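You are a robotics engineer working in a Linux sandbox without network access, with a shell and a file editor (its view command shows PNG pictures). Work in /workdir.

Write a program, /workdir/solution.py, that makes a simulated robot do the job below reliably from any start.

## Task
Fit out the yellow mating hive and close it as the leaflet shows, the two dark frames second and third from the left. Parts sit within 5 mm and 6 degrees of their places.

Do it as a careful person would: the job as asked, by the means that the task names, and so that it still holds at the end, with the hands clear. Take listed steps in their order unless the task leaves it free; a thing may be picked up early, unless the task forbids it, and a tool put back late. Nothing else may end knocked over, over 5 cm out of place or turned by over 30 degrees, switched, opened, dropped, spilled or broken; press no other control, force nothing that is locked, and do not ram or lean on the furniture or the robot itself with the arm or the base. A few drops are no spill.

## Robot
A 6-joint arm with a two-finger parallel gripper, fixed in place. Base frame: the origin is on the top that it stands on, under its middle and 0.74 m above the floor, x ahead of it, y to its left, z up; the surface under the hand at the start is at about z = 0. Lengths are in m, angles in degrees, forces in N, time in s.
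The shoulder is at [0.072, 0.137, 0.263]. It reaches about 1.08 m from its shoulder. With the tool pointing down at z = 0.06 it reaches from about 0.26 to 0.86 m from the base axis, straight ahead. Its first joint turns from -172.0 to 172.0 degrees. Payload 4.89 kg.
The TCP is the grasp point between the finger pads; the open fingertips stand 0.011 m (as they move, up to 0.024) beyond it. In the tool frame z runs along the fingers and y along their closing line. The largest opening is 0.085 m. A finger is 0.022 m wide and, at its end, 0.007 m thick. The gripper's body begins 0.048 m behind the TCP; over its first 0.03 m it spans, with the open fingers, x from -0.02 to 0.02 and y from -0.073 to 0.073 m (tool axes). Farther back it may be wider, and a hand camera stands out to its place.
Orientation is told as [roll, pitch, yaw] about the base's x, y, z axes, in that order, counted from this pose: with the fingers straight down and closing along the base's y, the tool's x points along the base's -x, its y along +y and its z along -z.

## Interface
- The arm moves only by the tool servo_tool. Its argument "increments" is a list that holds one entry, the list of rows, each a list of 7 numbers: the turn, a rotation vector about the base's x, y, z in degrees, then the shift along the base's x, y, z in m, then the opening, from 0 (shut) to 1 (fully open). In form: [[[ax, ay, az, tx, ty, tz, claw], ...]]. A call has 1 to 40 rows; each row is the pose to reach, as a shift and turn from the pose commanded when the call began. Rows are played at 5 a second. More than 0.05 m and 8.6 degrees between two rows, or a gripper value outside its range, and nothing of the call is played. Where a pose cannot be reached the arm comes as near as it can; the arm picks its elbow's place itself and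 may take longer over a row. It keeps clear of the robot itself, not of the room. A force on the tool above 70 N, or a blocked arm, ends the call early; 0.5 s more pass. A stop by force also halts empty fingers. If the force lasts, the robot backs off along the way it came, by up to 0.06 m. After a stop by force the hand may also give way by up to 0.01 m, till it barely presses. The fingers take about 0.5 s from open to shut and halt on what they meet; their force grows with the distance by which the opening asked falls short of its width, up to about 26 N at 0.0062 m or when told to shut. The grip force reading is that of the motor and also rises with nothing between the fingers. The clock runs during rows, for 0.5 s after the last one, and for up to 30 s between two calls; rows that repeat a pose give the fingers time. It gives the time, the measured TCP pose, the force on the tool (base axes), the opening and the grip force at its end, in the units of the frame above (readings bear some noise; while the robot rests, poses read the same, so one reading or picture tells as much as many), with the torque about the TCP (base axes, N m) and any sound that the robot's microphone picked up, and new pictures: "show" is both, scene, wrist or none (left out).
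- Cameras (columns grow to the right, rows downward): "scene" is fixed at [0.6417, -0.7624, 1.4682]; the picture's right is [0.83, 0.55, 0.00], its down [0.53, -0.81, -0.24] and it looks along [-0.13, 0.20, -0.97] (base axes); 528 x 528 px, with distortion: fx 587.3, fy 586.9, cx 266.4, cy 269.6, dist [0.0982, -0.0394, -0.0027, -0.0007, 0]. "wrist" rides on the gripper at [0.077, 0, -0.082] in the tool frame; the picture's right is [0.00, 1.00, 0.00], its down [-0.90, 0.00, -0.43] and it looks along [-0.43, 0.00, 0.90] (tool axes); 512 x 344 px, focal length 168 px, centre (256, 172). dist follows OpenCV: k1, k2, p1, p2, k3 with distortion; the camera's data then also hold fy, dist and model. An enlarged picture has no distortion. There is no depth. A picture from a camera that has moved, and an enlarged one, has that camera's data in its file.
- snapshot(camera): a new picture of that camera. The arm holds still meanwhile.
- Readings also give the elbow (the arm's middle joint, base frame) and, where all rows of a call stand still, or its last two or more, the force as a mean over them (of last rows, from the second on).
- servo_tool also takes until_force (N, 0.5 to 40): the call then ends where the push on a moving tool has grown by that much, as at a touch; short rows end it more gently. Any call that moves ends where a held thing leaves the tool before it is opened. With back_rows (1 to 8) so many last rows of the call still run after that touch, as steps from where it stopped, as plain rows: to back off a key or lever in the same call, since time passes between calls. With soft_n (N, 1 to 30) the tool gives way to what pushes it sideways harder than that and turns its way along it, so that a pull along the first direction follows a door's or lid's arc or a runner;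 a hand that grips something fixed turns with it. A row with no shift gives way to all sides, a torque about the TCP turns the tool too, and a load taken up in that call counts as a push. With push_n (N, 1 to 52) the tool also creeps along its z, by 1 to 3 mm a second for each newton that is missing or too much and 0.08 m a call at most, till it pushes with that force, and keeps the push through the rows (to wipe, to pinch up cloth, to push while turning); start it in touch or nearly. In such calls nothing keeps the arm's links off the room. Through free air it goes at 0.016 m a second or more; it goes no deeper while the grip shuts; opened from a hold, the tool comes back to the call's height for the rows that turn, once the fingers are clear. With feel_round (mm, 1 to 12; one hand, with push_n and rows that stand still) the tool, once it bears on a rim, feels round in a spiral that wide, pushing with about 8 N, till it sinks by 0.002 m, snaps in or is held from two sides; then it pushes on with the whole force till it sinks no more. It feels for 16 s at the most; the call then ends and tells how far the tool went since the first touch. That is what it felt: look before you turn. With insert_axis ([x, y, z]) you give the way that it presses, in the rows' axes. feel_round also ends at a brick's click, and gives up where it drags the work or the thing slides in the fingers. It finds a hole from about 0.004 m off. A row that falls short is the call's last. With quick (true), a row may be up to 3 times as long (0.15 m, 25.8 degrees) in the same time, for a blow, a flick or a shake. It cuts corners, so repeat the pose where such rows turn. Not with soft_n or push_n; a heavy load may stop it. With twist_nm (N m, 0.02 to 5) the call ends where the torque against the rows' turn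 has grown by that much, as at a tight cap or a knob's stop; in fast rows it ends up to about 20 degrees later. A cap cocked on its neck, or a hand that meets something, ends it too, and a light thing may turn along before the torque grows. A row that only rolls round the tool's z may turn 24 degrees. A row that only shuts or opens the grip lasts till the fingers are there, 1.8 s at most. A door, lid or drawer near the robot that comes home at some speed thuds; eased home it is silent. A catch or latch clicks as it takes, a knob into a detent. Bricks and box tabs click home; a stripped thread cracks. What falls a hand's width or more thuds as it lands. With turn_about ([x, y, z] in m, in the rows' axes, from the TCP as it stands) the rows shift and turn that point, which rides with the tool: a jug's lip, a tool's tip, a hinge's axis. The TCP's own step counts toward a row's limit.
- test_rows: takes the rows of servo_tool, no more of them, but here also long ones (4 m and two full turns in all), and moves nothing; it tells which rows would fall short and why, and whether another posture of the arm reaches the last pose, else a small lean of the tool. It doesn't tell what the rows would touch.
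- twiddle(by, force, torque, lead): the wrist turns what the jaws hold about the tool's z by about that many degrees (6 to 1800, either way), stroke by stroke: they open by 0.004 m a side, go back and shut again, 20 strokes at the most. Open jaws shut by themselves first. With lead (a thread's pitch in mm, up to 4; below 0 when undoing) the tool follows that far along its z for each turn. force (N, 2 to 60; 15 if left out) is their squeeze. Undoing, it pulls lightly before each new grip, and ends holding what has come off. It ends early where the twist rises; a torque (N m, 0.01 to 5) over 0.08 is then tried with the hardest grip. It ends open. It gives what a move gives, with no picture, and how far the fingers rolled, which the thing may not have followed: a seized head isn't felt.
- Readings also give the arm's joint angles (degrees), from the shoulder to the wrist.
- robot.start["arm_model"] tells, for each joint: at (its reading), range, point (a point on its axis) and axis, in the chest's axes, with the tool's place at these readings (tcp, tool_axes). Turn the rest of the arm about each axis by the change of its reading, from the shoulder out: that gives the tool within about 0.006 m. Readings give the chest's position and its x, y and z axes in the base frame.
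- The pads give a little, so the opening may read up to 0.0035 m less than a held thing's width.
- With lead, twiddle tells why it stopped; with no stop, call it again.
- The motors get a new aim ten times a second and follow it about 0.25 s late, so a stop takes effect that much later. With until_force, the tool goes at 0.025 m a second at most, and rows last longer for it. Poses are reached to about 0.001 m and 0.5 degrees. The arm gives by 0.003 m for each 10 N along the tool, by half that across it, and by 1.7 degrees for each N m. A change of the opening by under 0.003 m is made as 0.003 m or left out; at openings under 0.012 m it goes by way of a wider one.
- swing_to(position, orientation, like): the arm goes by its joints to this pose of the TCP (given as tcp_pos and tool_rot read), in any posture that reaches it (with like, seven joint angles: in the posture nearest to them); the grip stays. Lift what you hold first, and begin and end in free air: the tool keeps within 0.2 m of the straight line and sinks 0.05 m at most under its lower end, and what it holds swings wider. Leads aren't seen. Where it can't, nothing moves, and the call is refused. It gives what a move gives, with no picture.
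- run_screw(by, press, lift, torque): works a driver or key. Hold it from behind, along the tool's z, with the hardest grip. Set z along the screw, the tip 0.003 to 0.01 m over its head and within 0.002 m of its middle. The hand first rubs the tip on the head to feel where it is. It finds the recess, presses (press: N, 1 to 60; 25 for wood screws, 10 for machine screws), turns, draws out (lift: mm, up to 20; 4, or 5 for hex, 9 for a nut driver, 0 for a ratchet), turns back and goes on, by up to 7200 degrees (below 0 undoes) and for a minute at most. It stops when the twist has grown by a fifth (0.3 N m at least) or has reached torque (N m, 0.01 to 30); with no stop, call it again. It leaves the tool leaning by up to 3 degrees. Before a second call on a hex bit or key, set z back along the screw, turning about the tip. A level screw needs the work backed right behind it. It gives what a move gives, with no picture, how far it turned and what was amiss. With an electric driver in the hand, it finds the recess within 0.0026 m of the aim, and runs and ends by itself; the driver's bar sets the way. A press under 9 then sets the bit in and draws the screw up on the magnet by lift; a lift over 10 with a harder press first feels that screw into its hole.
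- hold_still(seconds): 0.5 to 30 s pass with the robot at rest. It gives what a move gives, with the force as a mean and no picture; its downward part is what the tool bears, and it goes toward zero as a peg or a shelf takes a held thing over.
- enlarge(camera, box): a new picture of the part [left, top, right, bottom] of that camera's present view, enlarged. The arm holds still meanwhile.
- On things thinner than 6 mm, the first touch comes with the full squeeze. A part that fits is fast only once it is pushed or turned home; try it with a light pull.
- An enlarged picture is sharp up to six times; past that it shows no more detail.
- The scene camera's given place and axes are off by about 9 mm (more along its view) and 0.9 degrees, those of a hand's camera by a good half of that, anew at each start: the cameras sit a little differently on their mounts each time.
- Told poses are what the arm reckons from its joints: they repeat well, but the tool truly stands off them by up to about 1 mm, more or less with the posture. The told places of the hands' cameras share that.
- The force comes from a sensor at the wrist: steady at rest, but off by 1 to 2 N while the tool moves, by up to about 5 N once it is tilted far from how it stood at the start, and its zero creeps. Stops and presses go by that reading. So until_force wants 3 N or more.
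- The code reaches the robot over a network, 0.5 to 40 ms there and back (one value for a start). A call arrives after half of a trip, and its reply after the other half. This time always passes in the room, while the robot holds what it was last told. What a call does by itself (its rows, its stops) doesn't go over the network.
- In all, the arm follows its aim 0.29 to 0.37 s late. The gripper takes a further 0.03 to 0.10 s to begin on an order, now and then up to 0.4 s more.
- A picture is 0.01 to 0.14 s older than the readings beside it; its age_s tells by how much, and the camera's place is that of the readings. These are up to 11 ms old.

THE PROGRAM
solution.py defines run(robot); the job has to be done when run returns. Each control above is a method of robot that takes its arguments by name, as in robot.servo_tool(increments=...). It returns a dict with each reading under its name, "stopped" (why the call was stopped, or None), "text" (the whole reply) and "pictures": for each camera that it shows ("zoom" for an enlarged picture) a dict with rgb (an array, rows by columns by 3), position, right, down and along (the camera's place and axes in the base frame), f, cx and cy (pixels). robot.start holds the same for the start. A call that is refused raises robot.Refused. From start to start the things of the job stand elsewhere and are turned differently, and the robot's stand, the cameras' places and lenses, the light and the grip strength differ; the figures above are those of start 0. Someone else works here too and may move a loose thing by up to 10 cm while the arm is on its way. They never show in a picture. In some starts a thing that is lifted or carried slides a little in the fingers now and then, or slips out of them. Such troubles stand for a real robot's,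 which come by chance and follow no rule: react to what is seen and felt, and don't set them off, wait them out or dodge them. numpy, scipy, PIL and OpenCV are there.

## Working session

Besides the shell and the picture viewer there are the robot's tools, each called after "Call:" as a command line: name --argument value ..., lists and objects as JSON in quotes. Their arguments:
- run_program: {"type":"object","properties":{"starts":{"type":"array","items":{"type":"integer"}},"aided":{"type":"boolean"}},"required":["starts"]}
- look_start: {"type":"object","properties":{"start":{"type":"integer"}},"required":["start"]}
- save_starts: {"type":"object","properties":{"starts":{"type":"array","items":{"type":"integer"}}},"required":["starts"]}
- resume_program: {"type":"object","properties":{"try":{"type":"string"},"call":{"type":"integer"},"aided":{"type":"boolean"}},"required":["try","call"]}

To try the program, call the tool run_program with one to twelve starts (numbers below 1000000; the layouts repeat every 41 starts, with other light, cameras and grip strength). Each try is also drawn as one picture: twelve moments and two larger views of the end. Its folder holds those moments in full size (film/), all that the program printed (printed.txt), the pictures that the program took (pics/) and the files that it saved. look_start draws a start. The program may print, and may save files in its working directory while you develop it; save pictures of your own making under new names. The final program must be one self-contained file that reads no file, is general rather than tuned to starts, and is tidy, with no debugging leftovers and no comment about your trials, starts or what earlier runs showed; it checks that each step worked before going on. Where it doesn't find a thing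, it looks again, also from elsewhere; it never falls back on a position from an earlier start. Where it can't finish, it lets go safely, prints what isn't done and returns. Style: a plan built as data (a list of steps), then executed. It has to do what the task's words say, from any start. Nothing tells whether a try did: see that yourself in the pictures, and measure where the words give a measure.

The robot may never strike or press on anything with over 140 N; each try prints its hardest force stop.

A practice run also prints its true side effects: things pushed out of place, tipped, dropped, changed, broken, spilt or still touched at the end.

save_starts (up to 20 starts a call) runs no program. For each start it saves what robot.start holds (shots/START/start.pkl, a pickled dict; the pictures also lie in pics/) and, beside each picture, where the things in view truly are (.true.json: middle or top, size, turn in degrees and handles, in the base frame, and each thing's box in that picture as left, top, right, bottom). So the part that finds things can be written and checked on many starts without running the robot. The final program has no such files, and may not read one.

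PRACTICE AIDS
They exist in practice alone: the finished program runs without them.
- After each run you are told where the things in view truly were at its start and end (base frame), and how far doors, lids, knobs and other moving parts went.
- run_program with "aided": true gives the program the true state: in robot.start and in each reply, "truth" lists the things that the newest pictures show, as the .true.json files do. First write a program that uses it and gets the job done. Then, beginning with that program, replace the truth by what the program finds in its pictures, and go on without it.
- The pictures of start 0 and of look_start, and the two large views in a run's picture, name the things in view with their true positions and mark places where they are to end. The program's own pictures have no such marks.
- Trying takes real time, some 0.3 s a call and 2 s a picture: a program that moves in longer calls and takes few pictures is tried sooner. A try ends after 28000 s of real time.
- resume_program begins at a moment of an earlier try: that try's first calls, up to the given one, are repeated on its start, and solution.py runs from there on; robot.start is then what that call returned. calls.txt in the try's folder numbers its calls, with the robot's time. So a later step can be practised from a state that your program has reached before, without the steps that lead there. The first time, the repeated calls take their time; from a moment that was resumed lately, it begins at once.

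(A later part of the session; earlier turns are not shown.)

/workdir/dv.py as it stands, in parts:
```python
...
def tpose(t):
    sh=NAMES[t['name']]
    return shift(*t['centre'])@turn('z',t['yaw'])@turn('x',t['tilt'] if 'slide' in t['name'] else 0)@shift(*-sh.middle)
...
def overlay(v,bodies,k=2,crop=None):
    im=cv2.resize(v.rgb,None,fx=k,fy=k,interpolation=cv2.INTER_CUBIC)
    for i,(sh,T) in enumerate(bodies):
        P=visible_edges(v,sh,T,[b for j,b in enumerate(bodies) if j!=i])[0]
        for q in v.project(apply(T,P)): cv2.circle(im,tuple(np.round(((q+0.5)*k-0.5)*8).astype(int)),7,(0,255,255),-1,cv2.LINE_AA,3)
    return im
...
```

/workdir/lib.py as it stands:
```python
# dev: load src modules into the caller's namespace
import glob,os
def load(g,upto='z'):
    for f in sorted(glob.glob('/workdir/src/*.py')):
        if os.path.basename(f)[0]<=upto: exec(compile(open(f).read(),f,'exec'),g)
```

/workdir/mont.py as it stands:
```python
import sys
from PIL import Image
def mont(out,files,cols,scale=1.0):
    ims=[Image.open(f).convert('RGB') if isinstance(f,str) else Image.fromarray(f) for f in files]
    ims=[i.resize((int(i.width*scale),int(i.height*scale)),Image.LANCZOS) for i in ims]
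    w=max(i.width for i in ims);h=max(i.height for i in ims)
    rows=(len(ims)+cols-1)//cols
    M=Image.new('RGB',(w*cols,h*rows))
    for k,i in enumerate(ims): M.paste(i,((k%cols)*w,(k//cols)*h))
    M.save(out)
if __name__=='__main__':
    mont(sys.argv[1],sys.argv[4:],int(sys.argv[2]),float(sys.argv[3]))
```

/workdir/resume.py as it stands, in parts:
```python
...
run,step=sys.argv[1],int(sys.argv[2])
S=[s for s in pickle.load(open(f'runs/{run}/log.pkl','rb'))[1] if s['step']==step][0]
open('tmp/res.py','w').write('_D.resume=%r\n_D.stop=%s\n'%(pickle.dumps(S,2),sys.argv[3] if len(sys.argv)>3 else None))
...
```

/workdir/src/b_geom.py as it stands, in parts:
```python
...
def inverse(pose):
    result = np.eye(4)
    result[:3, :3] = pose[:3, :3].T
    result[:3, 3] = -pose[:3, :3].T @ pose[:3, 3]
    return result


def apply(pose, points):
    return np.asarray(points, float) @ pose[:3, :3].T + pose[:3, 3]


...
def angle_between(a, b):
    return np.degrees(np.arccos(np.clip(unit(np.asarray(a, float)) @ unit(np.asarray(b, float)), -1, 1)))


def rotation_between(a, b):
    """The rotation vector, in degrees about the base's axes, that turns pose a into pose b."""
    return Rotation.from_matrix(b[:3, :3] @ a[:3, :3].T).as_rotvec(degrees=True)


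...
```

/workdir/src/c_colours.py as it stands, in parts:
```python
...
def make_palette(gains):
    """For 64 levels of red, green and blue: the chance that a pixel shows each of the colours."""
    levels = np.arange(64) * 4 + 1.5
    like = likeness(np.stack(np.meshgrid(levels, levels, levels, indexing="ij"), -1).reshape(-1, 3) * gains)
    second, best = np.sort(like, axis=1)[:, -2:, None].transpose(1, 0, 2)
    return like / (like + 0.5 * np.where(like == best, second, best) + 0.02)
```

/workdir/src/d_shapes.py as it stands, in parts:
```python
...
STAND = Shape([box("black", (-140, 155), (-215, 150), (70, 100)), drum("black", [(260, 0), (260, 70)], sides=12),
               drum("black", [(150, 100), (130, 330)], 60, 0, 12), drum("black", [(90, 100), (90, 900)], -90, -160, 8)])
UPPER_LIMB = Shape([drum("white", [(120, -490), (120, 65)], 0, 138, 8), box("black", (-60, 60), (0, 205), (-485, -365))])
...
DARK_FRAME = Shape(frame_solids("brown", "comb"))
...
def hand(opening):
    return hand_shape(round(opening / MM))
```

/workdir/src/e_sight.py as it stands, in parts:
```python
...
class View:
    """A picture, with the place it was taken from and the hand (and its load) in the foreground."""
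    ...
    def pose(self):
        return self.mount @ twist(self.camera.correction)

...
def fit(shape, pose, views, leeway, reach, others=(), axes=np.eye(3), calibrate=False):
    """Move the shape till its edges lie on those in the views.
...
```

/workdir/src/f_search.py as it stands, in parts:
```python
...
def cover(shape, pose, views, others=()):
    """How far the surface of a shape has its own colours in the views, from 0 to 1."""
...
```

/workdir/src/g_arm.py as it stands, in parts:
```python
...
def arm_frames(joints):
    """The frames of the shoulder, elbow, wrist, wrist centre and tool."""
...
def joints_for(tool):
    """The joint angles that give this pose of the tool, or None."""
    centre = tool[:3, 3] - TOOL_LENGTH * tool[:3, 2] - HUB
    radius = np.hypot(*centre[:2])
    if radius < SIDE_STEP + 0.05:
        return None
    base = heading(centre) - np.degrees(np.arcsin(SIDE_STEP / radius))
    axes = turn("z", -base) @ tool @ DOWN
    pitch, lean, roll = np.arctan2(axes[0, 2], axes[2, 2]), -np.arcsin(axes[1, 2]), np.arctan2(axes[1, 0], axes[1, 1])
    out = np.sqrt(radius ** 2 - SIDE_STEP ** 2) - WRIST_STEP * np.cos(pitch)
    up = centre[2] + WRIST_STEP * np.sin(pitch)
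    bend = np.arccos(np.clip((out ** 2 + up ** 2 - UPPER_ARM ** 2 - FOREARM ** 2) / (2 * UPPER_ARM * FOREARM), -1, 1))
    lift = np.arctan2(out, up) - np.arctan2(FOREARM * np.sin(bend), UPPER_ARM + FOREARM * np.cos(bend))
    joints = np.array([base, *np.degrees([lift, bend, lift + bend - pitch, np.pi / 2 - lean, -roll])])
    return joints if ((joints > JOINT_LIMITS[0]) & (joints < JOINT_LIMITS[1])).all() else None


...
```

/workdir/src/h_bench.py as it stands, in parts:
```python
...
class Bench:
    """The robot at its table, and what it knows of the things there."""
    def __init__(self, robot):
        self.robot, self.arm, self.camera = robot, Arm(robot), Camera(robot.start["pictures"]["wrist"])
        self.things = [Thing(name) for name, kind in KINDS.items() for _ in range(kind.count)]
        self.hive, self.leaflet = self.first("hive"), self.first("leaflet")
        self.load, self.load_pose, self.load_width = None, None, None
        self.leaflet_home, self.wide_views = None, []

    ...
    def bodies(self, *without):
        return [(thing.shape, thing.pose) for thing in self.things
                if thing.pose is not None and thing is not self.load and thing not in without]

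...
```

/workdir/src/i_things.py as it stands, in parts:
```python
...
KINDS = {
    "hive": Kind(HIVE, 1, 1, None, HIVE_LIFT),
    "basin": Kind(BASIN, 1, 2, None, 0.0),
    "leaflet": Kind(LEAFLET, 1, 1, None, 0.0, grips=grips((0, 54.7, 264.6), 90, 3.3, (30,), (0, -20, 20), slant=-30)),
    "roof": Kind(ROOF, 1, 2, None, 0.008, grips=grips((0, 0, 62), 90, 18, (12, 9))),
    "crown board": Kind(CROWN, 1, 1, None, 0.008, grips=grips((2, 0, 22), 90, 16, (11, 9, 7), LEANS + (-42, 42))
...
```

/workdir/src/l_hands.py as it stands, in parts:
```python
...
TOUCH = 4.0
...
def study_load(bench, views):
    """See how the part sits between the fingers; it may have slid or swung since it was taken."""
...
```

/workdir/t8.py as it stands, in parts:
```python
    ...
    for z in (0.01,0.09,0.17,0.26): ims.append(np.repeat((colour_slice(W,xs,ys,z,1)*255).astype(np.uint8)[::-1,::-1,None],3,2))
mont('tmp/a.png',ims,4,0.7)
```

```bash
cd /workdir && cat > lg.sh <<'E'
# lg.sh RUN FROMSTEP TOSTEP : condensed log
awk -v a=$2 -v b=$3 '/ STEP /{s=$5} s>=a && s<=b' runs/$1/log.txt | grep -v -e '  pic ' -e ' > ' | grep -v -E 'servo [0-9]+ \[[^]]*\]  z [0-9.]+ F \[[^]]*\] w [0-9.]+ g 0 $' | sed -e 's/STOP stopped in row \([0-9]*\): the force on the tool changed.*got/TOUCH\1/' -e "s/{'until_force': \([0-9.]*\)}/u\1/" -e 's/  */ /g' | cut -c1-190
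E
bash lg.sh 013_start24 4 13 | head -170
```

```text
 59 160 154 STEP 4 stand the feeder at the right end
 63 166 159 recognise feeder [25, 26] True q [0.67] [689 241 55] err[0.1 1.0 -0.8] dyaw 0.0 tilt 0.3/0.0 0s
 63 166 159 transfer feeder to hive final cost 0.1 lean 0,0 width 10.0 open 34.0 rise 30 drop 0 grip [-0.0 0.0 98.8] 0s
 65 171 162 recognise feeder [27] True q [0.67] [689 241 55] err[-0.4 0.8 -0.5] dyaw 0.0 tilt 0.4/0.0 0s
 66 175 165 servo 17 [-0 -0 -65] u4.0 z 106.3 F [0.0 -0.1 -0.4] w 33.5 g 0 
 67 177 166 servo 3 [0 0 0] z 106.4 F [0.1 -0.5 0.4] w 10.0 g 42 
 68 179 168 servo 8 [0 0 30] u12 z 136.2 F [-0.1 -0.5 -1.5] w 10.0 g 42 
 69 184 173 servo 23 [-163 -165 94] z 229.6 F [0.2 0.0 -1.2] w 10.0 g 42 
 71 184 175 load feeder [28, 29] q [0.69] moved [0.8 0.5 -0.2] [0.1 -0.2 0.0] err[-0.5 1.2 0.0] dyaw 0.3 tilt 0.5/0.0
 71 184 175 recognise hive [28, 29] True q [0.54] [611 40 61] err[-0.5 0.9 1.5] dyaw 0.3 tilt 0.2/0.0 0s
 72 194 183 servo 40 [1 -0 -93] u4.0 z 137.5 F [0.1 0.0 -1.0] w 10.0 g 42 
 73 196 185 servo 9 [0 -0 -19] u4.0 z 117.8 F [0.5 0.3 -0.3] w 10.0 g 42 
 74 198 187 servo 9 [0 -0 -9] u4.0 z 112.5 F [-0.4 0.4 0.9] w 10.0 g 42 TOUCH9
 76 203 191 servo 14 [0 -0 65] u8 z 177.3 F [0.2 0.3 -0.9] w 16.0 g 0 
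 77 203 191 sits_well feeder True q [0.65] off [0.8] 0.1 err[-0.4 0.9 -0.5] dyaw 0.4 tilt 0.2/0.0
 77 203 191 STEP 5 put a candy block in the feeder's front half
 81 215 207 recognise candy block [31, 32] True q [0.44 0.41 0.10 0.09] [706 314 52] err[-0.4 1.3 -1.2] dyaw -1.8 tilt 0.9/0.0 1s
 81 215 210 transfer candy block to hive final cost 4.7 lean 0,0 width 28.4 open 52.4 rise 30 drop 15 grip [-0.0 0.0 106.8] 3s
 83 221 213 recognise candy block [33] True q [0.65] [706 314 52] err[-0.1 0.7 -1.3] dyaw -0.4 tilt 0.6/0.0 0s
 84 225 216 servo 18 [3 -0 -65] u4.0 z 113.3 F [0.0 0.0 0.3] w 53.2 g 0 
 85 227 218 servo 3 [0 0 0] z 113.5 F [-0.5 -0.1 -0.2] w 29.3 g 42 
 86 229 220 servo 8 [0 0 30] u12 z 142.9 F [-0.5 -0.9 -2.1] w 29.3 g 42 
 87 234 224 servo 20 [-166 -215 95] z 238.5 F [-0.3 0.7 -1.4] w 28.8 g 42 
 89 234 225 load candy block [34, 35] q [0.68] moved [-0.9 0.8 1.8] [-0.3 0.6 0.0] err[-0.3 1.7 -1.2] dyaw -0.7 tilt 1.1/1.0
 89 234 226 recognise hive [34, 35] True q [0.55] [612 39 61] err[-0.3 0.0 1.7] dyaw 0.3 tilt 0.2/0.0 0s
 90 243 234 servo 40 [-1 -3 -87] u4.0 z 151.9 F [0.2 0.0 -0.5] w 28.8 g 42 
 91 245 237 servo 8 [0 0 -17] u4.0 z 135.5 F [0.4 0.0 -0.9] w 28.8 g 41 
 92 248 240 servo 7 [0 -0 -6] u4.0 z 130.3 F [0.6 -0.8 1.1] w 28.8 g 42 
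 94 255 246 servo 14 [-1 -1 65] u8 z 193.7 F [0.3 -0.9 -0.9] w 34.0 g 0 
 95 255 246 sits_well candy block True q [0.56] off [1.6] 1.4 err[-0.6 0.2 -1.4] dyaw -0.3 tilt 0.2/0.0
 95 255 246 STEP 6 put a candy block in the feeder's back half
 99 262 252 recognise candy block [37, 38] True q [0.67] [829 322 51] err[-0.0 1.1 -1.8] dyaw 0.1 tilt 0.2/0.0 0s
 99 262 254 transfer candy block to hive final cost 4.7 lean 0,0 width 28.4 open 52.4 rise 30 drop 15 grip [-0.0 0.0 106.8] 2s
 101 268 258 recognise candy block [39] True q [0.78] [829 322 51] err[-0.3 1.1 -1.7] dyaw -0.2 tilt 0.3/0.0 0s
 102 273 261 servo 17 [-0 0 -65] u4.0 z 113.5 F [0.0 -0.2 0.1] w 52.0 g 0 
 103 274 262 servo 3 [0 0 0] z 113.8 F [-0.1 -0.6 0.2] w 28.8 g 42 
 104 276 265 servo 8 [0 0 30] u12 z 143.6 F [-0.5 -0.6 -2.3] w 28.8 g 42 
 105 281 270 servo 21 [-317 -268 95] z 237.8 F [0.4 0.0 -1.3] w 28.8 g 42 
 107 281 271 load candy block [40, 41] q [0.78] moved [-0.6 0.2 0.4] [0.1 -0.4 -0.0] err[-0.7 1.0 -1.5] dyaw 0.4 tilt 0.6/1.0
 107 281 272 recognise hive [40, 41] True q [0.56] [611 40 61] err[0.3 0.7 1.9] dyaw 0.4 tilt 0.3/0.0 0s
 108 290 282 servo 40 [0 0 -91] u4.0 z 147.4 F [-0.5 -0.1 -1.5] w 28.8 g 42 
 109 291 283 servo 2 [0 0 -2] u4.0 z 144.3 F [0.1 -0.6 -2.6] w 28.8 g 42 
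 110 293 285 servo 6 [-0 0 -6] u4.0 z 139.0 F [0.0 -0.2 -1.2] w 28.8 g 42 
 112 298 289 servo 14 [-0 0 65] u8 z 204.4 F [0.0 0.0 -0.9] w 34.0 g 0 
 117 305 296 recognise hive [43, 44] True q [0.47] [612 40 60] err[1.0 1.3 1.3] dyaw 0.3 tilt 0.3/0.0 0s
 117 305 296 sits_well candy block True q [0.50] off [0.6] 4.9 err[0.2 1.1 -1.9] dyaw 0.1 tilt 1.2/0.0
 117 305 296 STEP 7 hang the excluder beside the feeder
 122 315 304 recognise excluder [45, 46] True q [0.62] [323 -150 57] err[1.0 0.7 -0.4] dyaw 0.5 tilt 0.4/0.0 0s
 122 315 304 transfer excluder to hive final cost 1.6 lean 0,0 width 12.0 open 26.0 rise 110 drop 2 grip [-0.0 0.0 107.8] 0s
 124 318 306 recognise excluder [47] True q [0.77] [322 -150 57] err[0.4 1.2 -0.3] dyaw 0.4 tilt 0.4/0.0 0s
 125 322 309 servo 17 [0 0 -65] u4.0 z 117.3 F [-0.1 -0.5 0.1] w 26.0 g 0 
 126 323 311 servo 3 [0 0 0] z 117.3 F [-0.5 -0.6 0.4] w 12.0 g 42 
 127 329 318 servo 27 [0 0 110] u12 z 227.0 F [0.3 -0.4 -0.5] w 12.0 g 41 
 128 334 324 servo 22 [232 206 -2] z 225.5 F [0.0 -1.0 -1.1] w 12.0 g 41 
 130 334 325 load excluder [48, 49] q [0.70] moved [-0.5 0.2 -0.3] [0.3 0.1 -0.1] err[-0.8 0.2 -0.0] dyaw -0.4 tilt 0.7/1.0
 130 334 325 recognise hive [48, 49] True q [0.48] [612 40 61] err[0.5 0.6 1.5] dyaw 0.4 tilt 0.3/0.0 0s
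 131 344 334 servo 40 [-0 -1 -93] u4.0 z 133.0 F [-0.2 -0.9 -0.2] w 12.0 g 42 
 132 344 335 servo 1 [0 0 0] u4.0 z 133.1 F [-0.3 -0.8 -0.4] w 12.0 g 42 
 133 347 338 servo 7 [1 -0 -6] u4.0 z 128.7 F [-0.4 -0.3 -0.1] w 12.0 g 42 TOUCH7
 135 352 342 servo 15 [0 -0 65] u8 z 194.0 F [0.3 -0.3 -1.2] w 17.5 g 0 
 136 352 342 sits_well excluder True q [0.76] off [0.3] 0.1 err[-0.3 0.4 -0.7] dyaw 0.3 tilt 0.3/0.0
 136 352 342 STEP 8 hang a dark frame second from the left
 140 358 348 recognise dark frame [51, 52] False q [0.19 0.17 0.05 0.04] [294 -182 60] err[2.0 2.3 0.1] dyaw 0.5 tilt 3.2/0.0 1s
 147 370 360 recognise dark frame [53, 54, 55] True q [0.27 0.26 0.14 0.06] [292 -183 61] err[-0.0 1.1 0.6] dyaw -0.3 tilt 0.5/0.0 1s
 154 384 372 recognise dark frame [56, 57, 58] False q [0.19 0.19 0.11 0.04] [292 -183 61] err[-0.0 1.1 0.6] dyaw -0.3 tilt 0.5/0.0 1s
 160 397 383 recognise dark frame [59, 60, 61] True q [0.30 0.30 0.18 0.06] [292 -184 58] err[0.0 0.0 -2.1] dyaw -0.1 tilt 0.6/0.0 1s
 166 409 395 recognise dark frame [62, 63, 64] True q [0.28 0.28 0.02 0.02] [291 -185 58] err[-1.1 -0.8 -1.7] dyaw 0.5 tilt 2.0/0.0 2s
 166 409 395 transfer dark frame to hive final cost 0.1 lean 2,0 width 16.0 open 30.0 rise 110 drop 0 grip [-0.0 0.0 101.7] 0s
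 168 414 399 recognise dark frame [65] True q [0.57] [291 -185 58] err[-0.9 -0.8 -1.6] dyaw 0.3 tilt 2.0/0.0 0s
 169 418 402 servo 17 [-1 -2 -65] u4.0 z 116.0 F [0.6 0.4 0.6] w 29.5 g 0 
 170 420 403 servo 3 [0 0 0] z 116.0 F [0.9 0.2 0.8] w 16.0 g 41 
 171 426 410 servo 27 [0 0 110] u12 z 225.3 F [0.6 0.2 -1.0] w 16.0 g 41 
 172 431 416 servo 23 [362 169 0] z 225.8 F [-0.5 -0.6 -0.3] w 16.0 g 42 
 174 431 417 load dark frame [66, 67] q [0.41 0.41] moved [-0.3 0.7 0.0] [-0.7 -0.5 -0.1] err[0.8 0.9 -2.0] dyaw -0.0 tilt 0.7/1.0
 174 431 418 recognise hive [66, 67] True q [0.45] [611 40 60] err[0.0 0.5 1.5] dyaw 0.4 tilt 0.3/0.0 0s
 175 441 428 servo 40 [0 0 -90] u4.0 z 135.7 F [0.3 0.2 -0.4] w 16.0 g 42 
 176 442 430 servo 3 [0 0 -5] u4.0 z 131.6 F [0.5 0.1 -0.4] w 16.0 g 42 
 177 444 432 servo 9 [-1 1 -9] u4.0 z 124.8 F [-0.3 -0.7 0.1] w 16.0 g 42 TOUCH8
 179 450 436 servo 15 [-1 1 65] u8 z 190.0 F [-0.4 0.6 -0.2] w 22.0 g 0 
 180 450 437 sits_well dark frame True q [0.47] off [0.4] 0.1 err[-0.0 0.8 -0.3] dyaw 0.4 tilt 0.2/0.0
 180 450 437 STEP 9 hang a dark frame third from the left
 184 456 443 recognise dark frame [69, 70] True q [0.27 0.21 0.05 0.04] [383 -84 60] err[-0.0 0.5 -0.3] dyaw 0.5 tilt 0.4/0.0 1s
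 184 456 443 transfer dark frame to hive final cost 1.1 lean 0,0 width 16.0 open 30.0 rise 110 drop 0 grip [-0.0 0.0 106.7] 0s
 186 460 446 recognise dark frame [71] True q [0.58] [383 -84 60] err[-0.4 1.4 -0.3] dyaw 0.3 tilt 0.5/0.0 0s
 187 464 449 servo 16 [-1 0 -65] u4.0 z 122.3 F [-0.2 0.2 -0.3] w 29.5 g 0 
 188 465 451 servo 3 [0 0 0] z 122.3 F [0.3 0.1 -0.2] w 16.0 g 42 
 189 471 458 servo 27 [0 0 110] u12 z 232.2 F [-0.2 -0.5 -0.8] w 16.0 g 42 
 190 476 464 servo 22 [246 87 -2] z 230.6 F [-0.4 0.0 -0.4] w 16.0 g 42 
 192 476 466 load dark frame [72, 73] q [0.35 0.35] moved [-1.0 0.8 0.5] [-0.3 -0.4 -0.1] err[-0.7 0.8 -0.6] dyaw 0.2 tilt 0.7/0.0
 192 476 469 recognise hive [72, 73] True q [0.41 0.41 0.26 0.26] [611 40 61] err[-0.0 1.0 1.5] dyaw 0.4 tilt 0.2/0.0 3s
 193 488 483 servo 40 [0 0 -91] u4.0 z 139.0 F [-0.4 -0.4 -0.1] w 16.0 g 42 
 194 490 484 servo 2 [0 0 -2] u4.0 z 137.0 F [-0.1 -0.1 -0.3] w 16.0 g 42 
 195 492 487 servo 9 [1 0 -9] u4.0 z 130.4 F [0.4 0.2 0.4] w 16.0 g 42 TOUCH9
 197 497 491 servo 14 [-0 0 65] u8 z 195.5 F [0.8 -0.1 -0.4] w 22.0 g 0 
 198 497 491 sits_well dark frame True q [0.52] off [0.9] 0.3 err[0.5 0.5 -0.5] dyaw -0.3 tilt 0.2/0.0
 198 497 491 STEP 10 hang a pale frame first from the left
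 202 506 500 recognise pale frame [75, 76] True q [0.51] [262 -217 60] err[0.6 0.1 0.1] dyaw 0.5 tilt 0.2/0.0 0s
 202 506 501 transfer pale frame to hive final cost 3.6 lean 0,0 width 16.0 open 40.0 rise 110 drop 15 grip [-0.0 0.0 101.7] 1s
 204 510 503 recognise pale frame [77] True q [0.64] [261 -216 60] err[0.0 0.9 0.1] dyaw 0.3 tilt 0.2/0.0 0s
 205 514 506 servo 17 [0 1 -66] u4.0 z 116.9 F [-0.3 -0.2 0.1] w 39.5 g 0 
 206 515 507 servo 3 [0 0 0] z 117.0 F [-0.1 -0.4 -0.6] w 16.0 g 42 
 207 521 514 servo 27 [0 0 110] u12 z 227.2 F [1.3 -0.2 -1.3] w 16.0 g 42 
 208 527 520 servo 24 [418 185 -2] z 225.8 F [0.0 -1.4 -0.1] w 16.0 g 42 
 210 527 520 load pale frame [78, 79] q [0.63] moved [-0.7 0.5 -0.2] [-0.0 0.2 -0.1] err[-0.3 0.5 -0.8] dyaw -0.2 tilt 0.3/0.0
 210 527 526 recognise hive [78, 79] True q [0.42 0.41 0.23 0.07] [611 40 60] err[-0.0 0.9 1.4] dyaw 0.4 tilt 0.3/0.0 5s
 211 538 536 servo 36 [0 -2 -80] u4.0 z 146.0 F [0.1 0.0 -0.3] w 16.0 g 42 
 212 540 537 servo 6 [0 0 -6] u4.0 z 140.4 F [0.0 -0.6 -1.3] w 16.0 g 42 
 214 545 541 servo 14 [-1 -0 65] u8 z 204.9 F [0.0 -0.9 -0.4] w 21.5 g 0 
 215 545 541 sits_well pale frame True q [0.68] off [0.2] 0.1 err[0.4 1.2 -0.3] dyaw 0.3 tilt 0.2/0.0
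 215 545 541 STEP 11 hang a pale frame fourth from the left
 219 552 548 recognise pale frame [81, 82] True q [0.44 0.44 0.17 0.09] [353 -117 61] err[-0.4 0.8 0.5] dyaw 0.5 tilt 0.2/0.0 1s
 219 552 548 transfer pale frame to hive final cost 1.1 lean 0,0 width 16.0 open 40.0 rise 110 drop 0 grip [-0.0 0.0 106.7] 0s
 221 556 550 recognise pale frame [83] True q [0.63] [353 -116 60] err[-0.5 1.5 0.5] dyaw 0.3 tilt 0.2/0.0 0s
 222 560 552 servo 17 [-0 0 -64] u4.0 z 123.5 F [0.2 -0.4 0.3] w 39.5 g 0 
 223 561 554 servo 3 [0 0 0] z 123.6 F [-0.1 -0.6 0.3] w 16.0 g 42 
 224 567 560 servo 27 [0 0 110] u12 z 233.7 F [0.4 -0.4 -0.9] w 16.0 g 41 
 225 572 565 servo 22 [251 139 -4] z 229.9 F [0.1 -0.8 -0.4] w 16.0 g 42 
 227 572 566 load pale frame [84, 85] q [0.55 0.55] moved [0.1 0.7 1.5] [0.1 0.1 -0.0] err[-1.0 1.0 -0.3] dyaw 0.3 tilt 0.1/0.0
 227 572 569 recognise hive [84, 85] True q [0.43 0.44 0.27 0.26] [611 40 60] err[-0.1 0.8 1.2] dyaw 0.4 tilt 0.2/0.0 3s
 228 585 581 servo 40 [0 0 -92] u4.0 z 137.6 F [1.3 -0.9 -0.1] w 16.0 g 42 
 229 586 582 servo 1 [0 0 0] u4.0 z 137.7 F [0.9 -1.1 0.3] w 16.0 g 42 
 230 588 584 servo 9 [1 -0 -9] u4.0 z 131.6 F [0.0 -0.8 0.3] w 16.0 g 42 TOUCH7
 232 592 587 servo 14 [-0 -0 65] u8 z 197.0 F [0.3 -0.3 0.1] w 22.0 g 0 
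 233 592 588 sits_well pale frame True q [0.63] off [1.2] 0.0 err[-0.4 0.4 -0.6] dyaw 0.4 tilt 0.2/0.0
 233 592 588 STEP 12 hang a pale frame fifth from the left
 237 599 594 recognise pale frame [87, 88] True q [0.45 0.45 0.06 0.05] [414 -51 60] err[0.5 0.9 0.4] dyaw 0.6 tilt 0.4/0.0 1s
 237 599 594 transfer pale frame to hive final cost 1.1 lean 0,0 width 16.0 open 40.0 rise 110 drop 0 grip [-0.0 0.0 106.7] 0s
 239 602 597 recognise pale frame [89] True q [0.63] [413 -50 60] err[0.1 1.7 0.4] dyaw 0.4 tilt 0.4/0.0 0s
 240 607 599 servo 17 [0 1 -65] u4.0 z 123.5 F [1.0 0.0 0.3] w 39.5 g 0 
 241 608 601 servo 3 [0 0 0] z 123.6 F [0.8 0.1 1.9] w 16.0 g 42 
 242 614 607 servo 27 [0 0 110] u12 z 233.0 F [1.1 -0.2 -0.6] w 16.0 g 41 
 243 620 613 servo 26 [165 90 -3] z 230.1 F [0.1 -0.2 -1.2] w 16.0 g 42 
 245 620 614 load pale frame [90, 91] q [0.59 0.59] moved [-0.9 -0.1 1.3] [0.6 0.2 -0.0] err[-0.6 0.8 0.1] dyaw 0.5 tilt 0.9/1.0
 245 620 618 recognise hive [90, 91] True q [0.35 0.40 0.23 0.06] [611 40 60] err[0.3 0.6 1.3] dyaw 0.4 tilt 0.2/0.0 4s
 246 633 631 servo 40 [0 -1 -90] u4.0 z 140.2 F [-0.7 -0.4 -0.5] w 16.0 g 42 
 247 634 632 servo 2 [0 0 -2] u4.0 z 138.1 F [0.0 -0.7 0.0] w 16.0 g 42 
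 248 636 635 servo 10 [0 0 -10] u4.0 z 131.8 F [1.7 0.1 0.2] w 16.0 g 42 TOUCH8
 250 641 639 servo 14 [1 -1 65] u8 z 197.0 F [0.2 -0.2 -0.7] w 22.0 g 0 
 251 641 639 sits_well pale frame True q [0.69] off [1.1] 0.1 err[0.0 0.4 -0.7] dyaw 0.5 tilt 0.2/0.0
 251 641 639 STEP 13 lay the crown board on, its big hole over the feeder
 255 648 644 recognise crown board [93, 94] True q [0.66] [917 185 19] err[0.1 1.0 -0.5] dyaw 0.1 tilt 0.2/0.0 0s
 255 648 644 transfer crown board to hive final cost 0.1 lean 0,0 width 16.0 open 40.0 rise 60 drop 0 grip [2.0 0.0 35.7] 0s
 257 653 648 recognise crown board [95] True q [0.65] [916 185 19] err[-1.2 1.0 -0.4] dyaw 0.1 tilt 0.1/0.0 0s
 258 657 651 servo 17 [-1 0 -65] u4.0 z 43.7 F [1.0 0.4 0.4] w 39.5 g 0 
 259 658 653 servo 3 [0 0 0] z 43.9 F [1.0 0.2 -0.2] w 16.0 g 42 
 260 662 657 servo 15 [0 0 60] u12 z 103.2 F [0.2 -0.3 -2.5] w 16.0 g 42 
 261 667 664 servo 24 [-395 -274 129] z 233.1 F [0.7 0.3 -2.4] w 16.0 g 42 
 263 667 665 load crown board [96, 97] q [0.54 0.54] moved [-0.0 0.4 0.0] [-0.0 -0.3 0.1] err[-1.0 1.1 0.3] dyaw 0.3 tilt 0.4/0.0
 263 667 668 recognise hive [96, 97] False q [0.13 0.04 0.02 0.02] [611 40 60] err[0.3 0.6 1.3] dyaw 0.4 tilt 0.2/0.0 2s
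 264 673 673 servo 9 [63 93 78] z 311.6 F [-1.1 0.2 -1.7] w 16.0 g 42 
 266 679 681 servo 28 [102 -48 -21] z 289.9 F [-0.5 0.7 -0.6] w 16.0 g 42 
 267 679 682 recognise hive [98, 99] False q [0.00] [611 40 60] err[0.3 0.6 1.3] dyaw 0.4 tilt 0.2/0.0 0s
 268 681 684 servo 4 [15 -9 17] z 306.7 F [-0.9 0.6 -1.0] w 16.0 g 42 
 270 687 692 servo 27 [-51 217 0] z 307.3 F [1.6 0.2 -1.8] w 16.0 g 42 
 272 694 700 servo 28 [-161 -152 -0] z 307.5 F [-0.5 -0.5 -1.5] w 16.0 g 42 
 273 694 702 recognise hive [100, 101, 102] False q [0.00 0.00 0.00] [611 40 60] err[0.3 0.6 1.3] dyaw 0.4 tilt 0.2/0.0 1s
 274 697 705 servo 9 [-65 -37 114] z 421.8 F [-0.7 -1.2 -1.3] w 16.0 g 42 
 276 703 712 servo 24 [342 198 0] z 421.7 F [2.6 0.2 -2.4] w 16.0 g 42 
 278 708 719 servo 31 [-167 58 14] z 442.7 F [2.1 -0.2 -1.2] w 0.0 g 33 STOP stopped in row 24: the held thing left the tool; the commanded pose is now the measured one heard: thud stopped i
 278 708 719 TROUBLE the arm was stopped on its way (stopped in row 24: the held thing left the tool; the commanded pose is now the measured one)
 279 710 721 servo 8 [76 8 -150] z 292.3 F [1.3 0.8 -0.6] w 0.0 g 34 
 281 714 726 servo 17 [-172 -52 -9] z 283.4 F [-1.0 -0.8 -0.2] w 0.0 g 34 
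 282 714 727 recognise crown board [105, 106] False q [0.05 0.12 0.11 0.05] [647 214 71] err[-7.4 44.7 -5.2] dyaw -13.0 tilt 23.4/29.0 1s
 283 717 729 servo 4 [-29 -1 24] z 307.0 F [-1.0 -0.8 -0.9] w 0.0 g 34 
 285 722 733 servo 20 [211 -56 0] z 307.1 F [-1.2 0.7 -0.5] w 0.0 g 34 
 287 726 737 servo 19 [-51 217 0] z 307.4 F [2.0 0.2 -0.8] w 0.0 g 33 
 288 726 738 recognise crown board [107, 108, 109] False q [0.06 0.11 0.10 0.06] [647 214 71] err[-7.4 44.7 -5.2] dyaw -13.0 tilt 23.4/29.0 1s
 289 729 741 servo 8 [-0 -50 157] z 464.7 F [1.7 0.2 -0.4] w 0.0 g 34 
 291 734 745 servo 19 [116 -204 -43] z 421.9 F [0.2 0.7 -0.2] w 0.0 g 34 
 293 739 750 servo 21 [-237 164 26] z 447.5 F [-0.2 -0.8 0.3] w 0.0 g 34 
```

View /workdir/runs/013_start24/film.png

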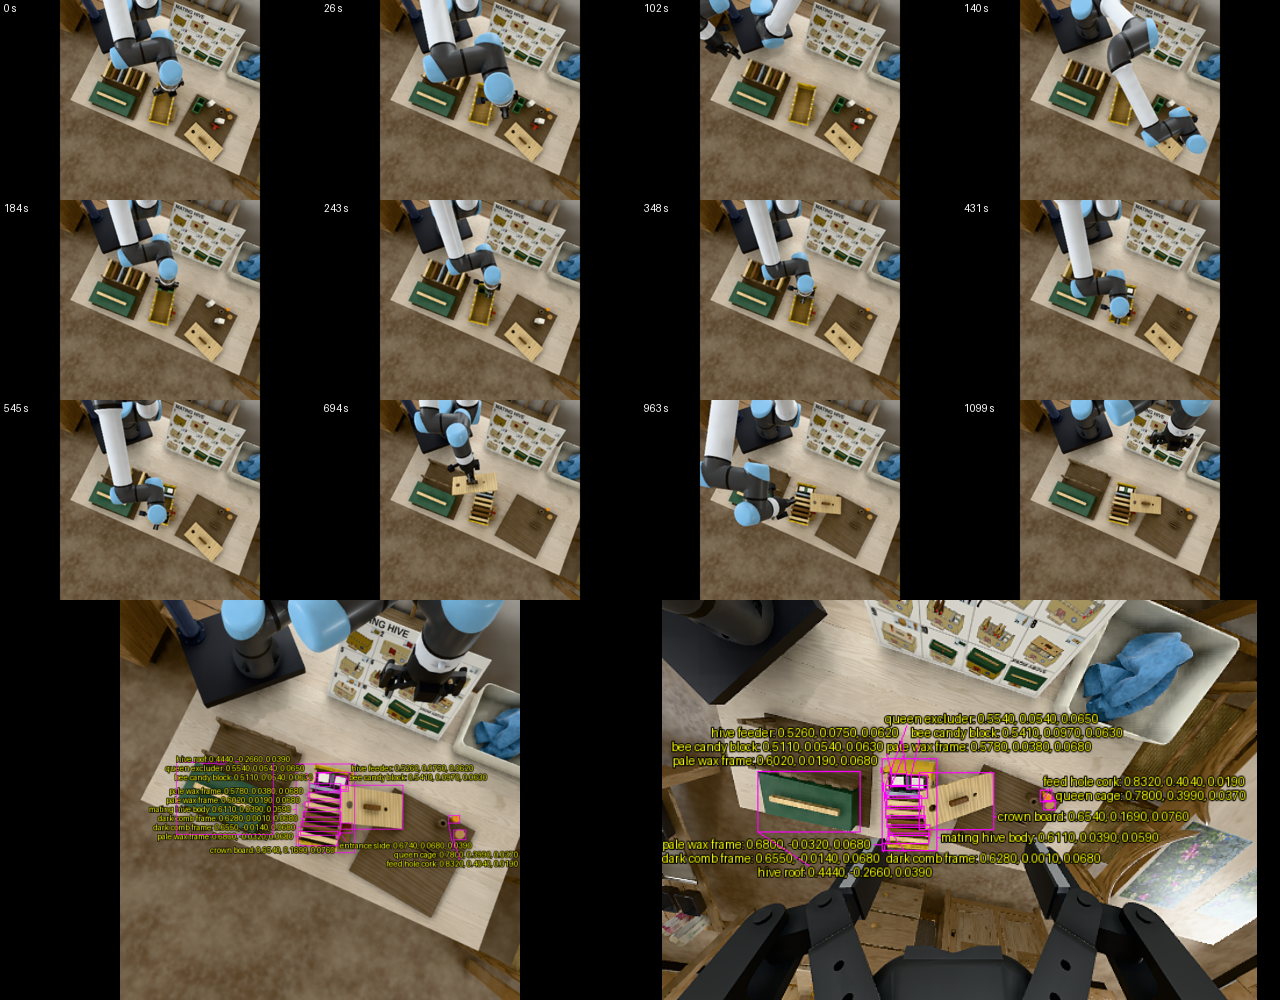

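```bash
cd /workdir && cat >> dv.py <<'E'
_runs={}
def runlog(run):
    if run not in _runs: _runs[run]=pickle.load(open(f'runs/{run}/log.pkl','rb'))
    return _runs[run]
def bench_of(S):
    class Rb: start=dict(pictures=dict(wrist=dict(rgb=np.zeros((344,512,3)),f=S['focal'])),grip_width=S['width'],tcp_pos=[0,0,0],tool_rot=[0,0,0],**{'joint angles':np.insert(S['joints'],2,0)})
    b=Bench(Rb()); b.arm.pose=S['tool']; b.arm.opening=S['opening']
    for n,p,s in S['things']:
        t=[t for t in b.things if t.name==n and not hasattr(t,'_set')][0]; t._set=1; t.pose,t.seat=p,s
    b.camera.correction=S['corr'].copy()
    if S['gains'] is not None: b.camera.palette=make_palette(S['gains'])
    b.load=None if S['load'] is None else b.things[S['load']]; b.load_pose,b.load_width=S['load_pose'],S['load_width']; b.leaflet_home=S['home']
    return b
def replay(run,ids):
    """bench at the last of these pictures, and the views"""
    L=runlog(run)[0]; b=bench_of(L[ids[-1]]['state']); V=[]
    for i in ids:
        l=L[i]; S=l['state']; fg=[(hand(S['opening'] if S['load'] is None else max(S['width'],0)),S['tool'])]
        if S['load'] is not None: fg.append((KINDS[S['things'][S['load']][0]].shape,S['tool']@S['load_pose']))
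        m=l['mount']; v=View(dict(rgb=cv2.imdecode(l['png'],1),f=l['f'],cx=l['centre'][0]+.5,cy=l['centre'][1]+.5,position=m[:3,3],right=m[:3,0],down=m[:3,1],along=m[:3,2]),b.camera,fg+[(STAND,np.eye(4)),(UPPER_LIMB,arm_frames(S['joints'])[1])])
        v.truth=l['truth']; v.id=i; V.append(v)
    return b,V
def sheet(ims,cols=3,out='tmp/a.png'):
    ims=list(ims); ims+=[np.zeros_like(ims[0])]*(-len(ims)%cols)
    cv2.imwrite(out,np.vstack([np.hstack(ims[i:i+cols]) for i in range(0,len(ims),cols)])[:,:,::-1])
E
cat > vw.py <<'E'
# vw.py RUN id id ... : contact sheet of logged pictures (id with 'o' suffix: overlay of believed poses)
from dv import *
ims=[]
for a in sys.argv[2:]:
    b,V=replay(sys.argv[1],[int(a.rstrip('o'))]); v=V[0]
    im=v.rgb.copy()
    if a.endswith('o'):
        B=b.bodies()+([(b.load.shape,b.arm.pose@b.load_pose)] if b.load else []); im=cv2.resize(overlay(v,B,2),tuple(v.size),interpolation=cv2.INTER_AREA)
    im=cv2.resize(im,(512,344)); cv2.putText(im,a,(4,16),0,0.55,(255,0,255),2); ims.append(im)
sheet(ims,3 if len(ims)!=4 else 2)
E
python vw.py 013_start24 96 97 98 51 52 69 70 72 91
```

```text
(no output)
```

View /workdir/tmp/a.png

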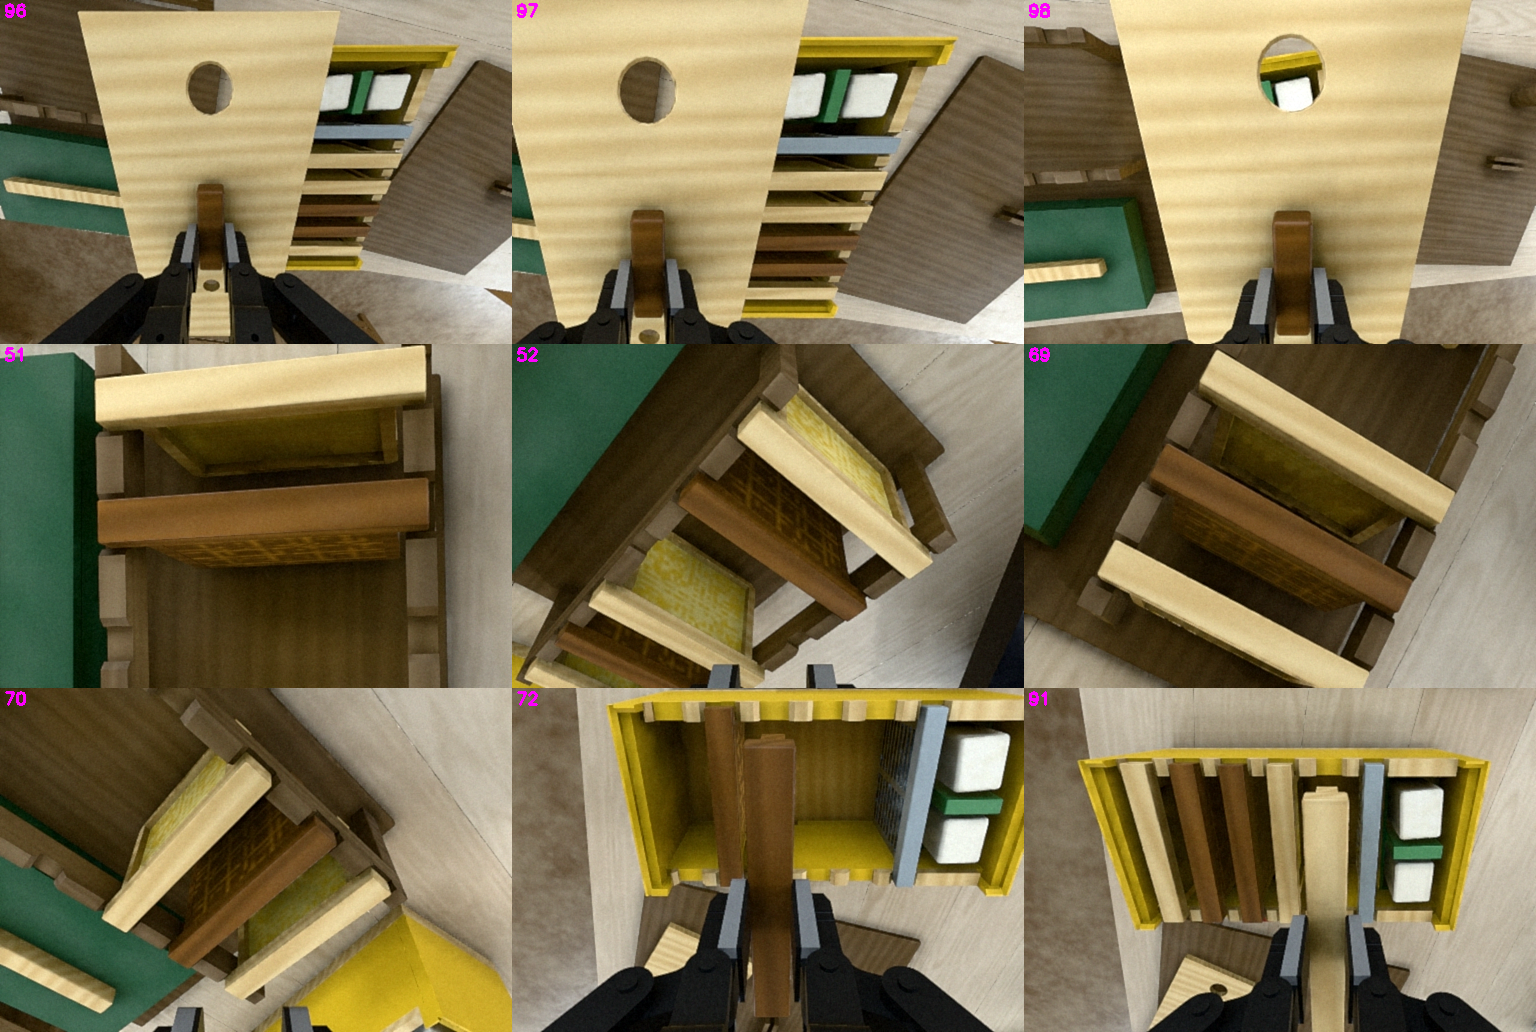

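```bash
cd /workdir && python - <<'E'
from dv import *
ims=[]
for i in (52,70,67,57):
    b,V=replay('013_start24',[i]); v=V[0]
    ts=[t for t in b.things if t.name=='dark frame']
    tr=v.truth['dark frame']
    for t in tr:
        P=tpose(t); th=min(ts,key=lambda x:np.linalg.norm(x.middle-t['centre']))
        m=fit(DARK_FRAME,P,V,(1,1,1,1,1,1),0.002,b.bodies(th)); print(i,round(m.quality,2),m.support,round(cover(DARK_FRAME,m.pose,V,b.bodies(th)),2))
    v.rgb=(255*(v.rgb/255.)**0.55).astype(np.uint8)
    ims.append(cv2.resize(overlay(v,b.bodies()+([(b.load.shape,b.arm.pose@b.load_pose)] if b.load else []),2),(768,516),interpolation=cv2.INTER_AREA))
sheet(ims,2)
print(tr[0])
E
```

```text
52 0.27 58 0.64
52 0.25 203 0.64
70 0.28 199 0.63
70 0.0 0 0.0
70 0.0 0 0.0
67 0.0 0 0.0
67 0.42 129 0.65
67 0.0 0 0.0
57 0.31 98 0.63
57 0.25 187 0.61
{'name': 'dark comb frame', 'centre': [0.383, -0.085, 0.06], 'size': [0.016, 0.12, 0.088], 'yaw': 47.0, 'tilt': 0, 'foot_top_z': [0.016, 0.104], 'n': 152}
```

View /workdir/tmp/a.png

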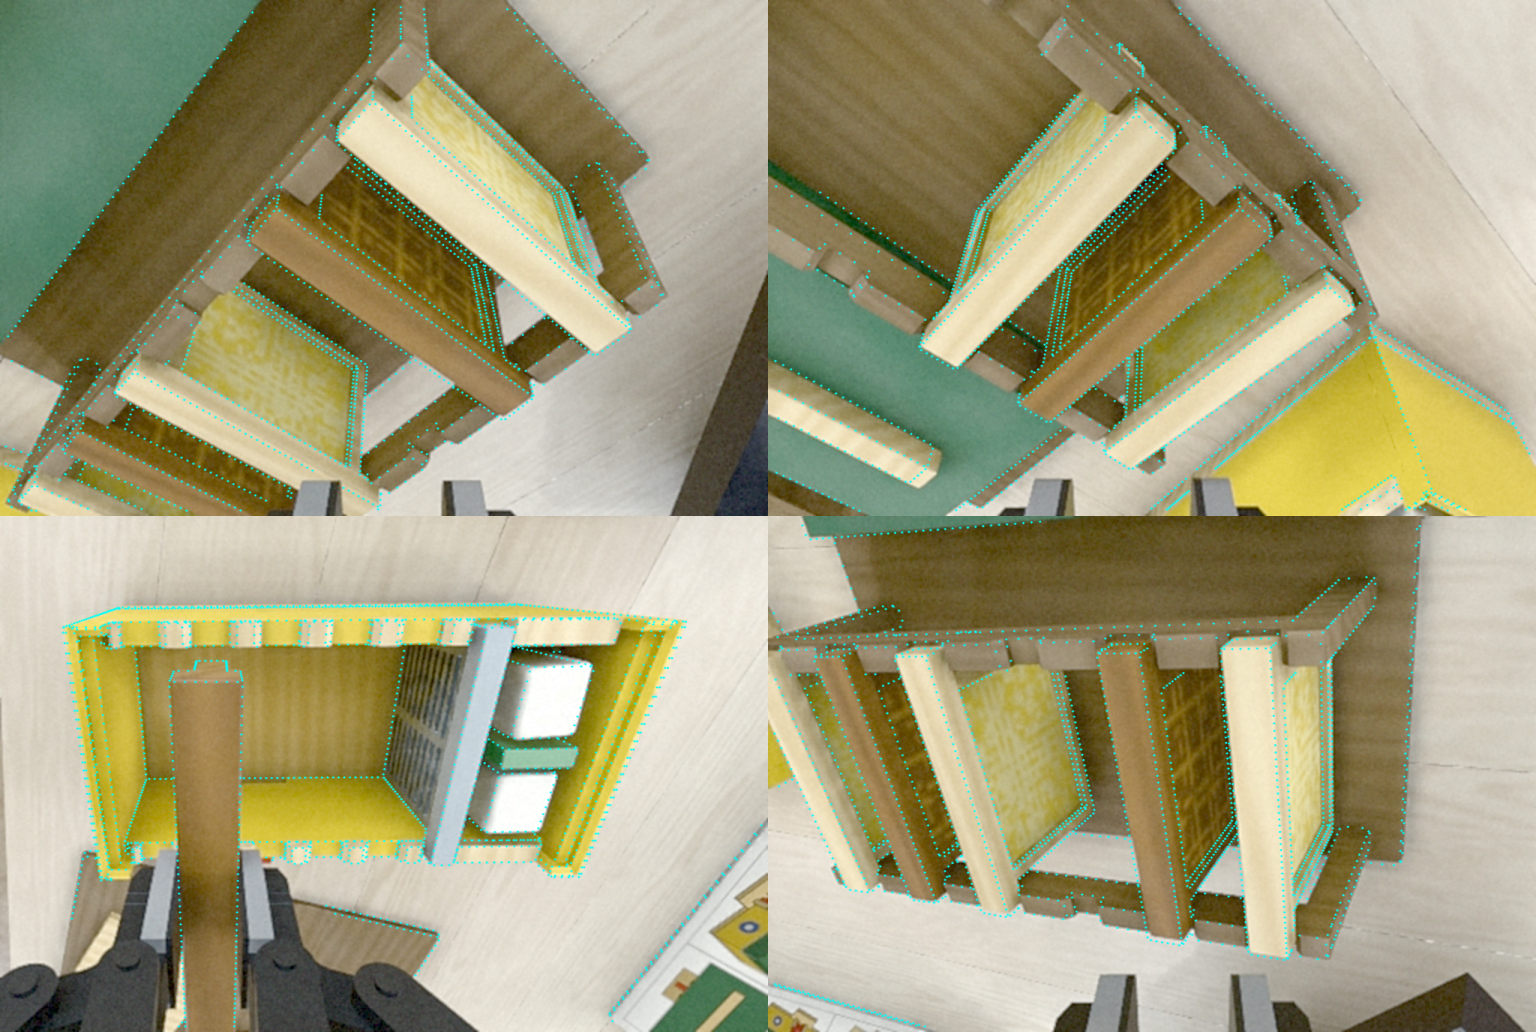

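```bash
cd /workdir && python - <<'E'
from dv import *
for i in range(96,105):
    b,V=replay('013_start24',[i]); lp=b.load_pose
    try: study_load(b,V)
    except Trouble as e: print(e)
    print(i,runlog('013_start24')[0][i]['state']['n'],(b.load_pose-lp)[:3,3]*1e3,rotation_between(lp,b.load_pose),'slant %.0f'%angle_between(b.arm.pose[:3,2],(0,0,-1)), [ (apply(inverse(b.arm.pose),t['centre'])*1e3,t['n']) for t in V[0].truth['crown board']])
E
grep -n "^ 278" runs/013_start24/log.txt | head -1 | cut -c150-900
```

```text
96 262 [-0.172  0.388  0.019] [-0.086 -0.345  0.057] slant 0 [(array([-4.091, -0.735, 25.103]), 262)]
97 263 [0.063 0.431 0.114] [-0.077 -0.181  0.055] slant 0 [(array([-3.523,  0.088, 25.1  ]), 263)]
98 265 [0.5   0.14  0.067] [ 0.024  0.222 -0.082] slant 12 [(array([-3.718, -0.679, 24.677]), 265)]
99 267 [ 0.129 -0.864  0.398] [ 0.089  0.362 -0.157] slant 24 [(array([-3.804,  0.463, 24.449]), 267)]
100 269 [-0.572 -0.623  0.386] [ 0.023  0.3   -0.184] slant 24 [(array([-3.216,  0.422, 24.111]), 269)]
101 271 [-0.105 -0.192 -0.012] [ 0.085  0.074 -0.028] slant 24 [(array([-4.357, -0.007, 25.205]), 271)]
102 273 [-0.7   -0.074  6.393] [-0.018  0.675 -0.083] slant 24 [(array([-3.269, -0.29 , 31.921]), 273)]
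103 275 [-0.493  0.033  6.744] [ 0.032  0.784 -0.032] slant 24 [(array([-2.941, -0.27 , 32.188]), 275)]
104 277 [-0.176 -0.856  6.347] [ 0.067  0.958 -0.047] slant 24 [(array([-2.954,  0.159, 31.954]), 277)]
ed pose is now the measured one heard: thud stopped in row 24: the held thing left the tool; the commanded pose is now the measured one
```

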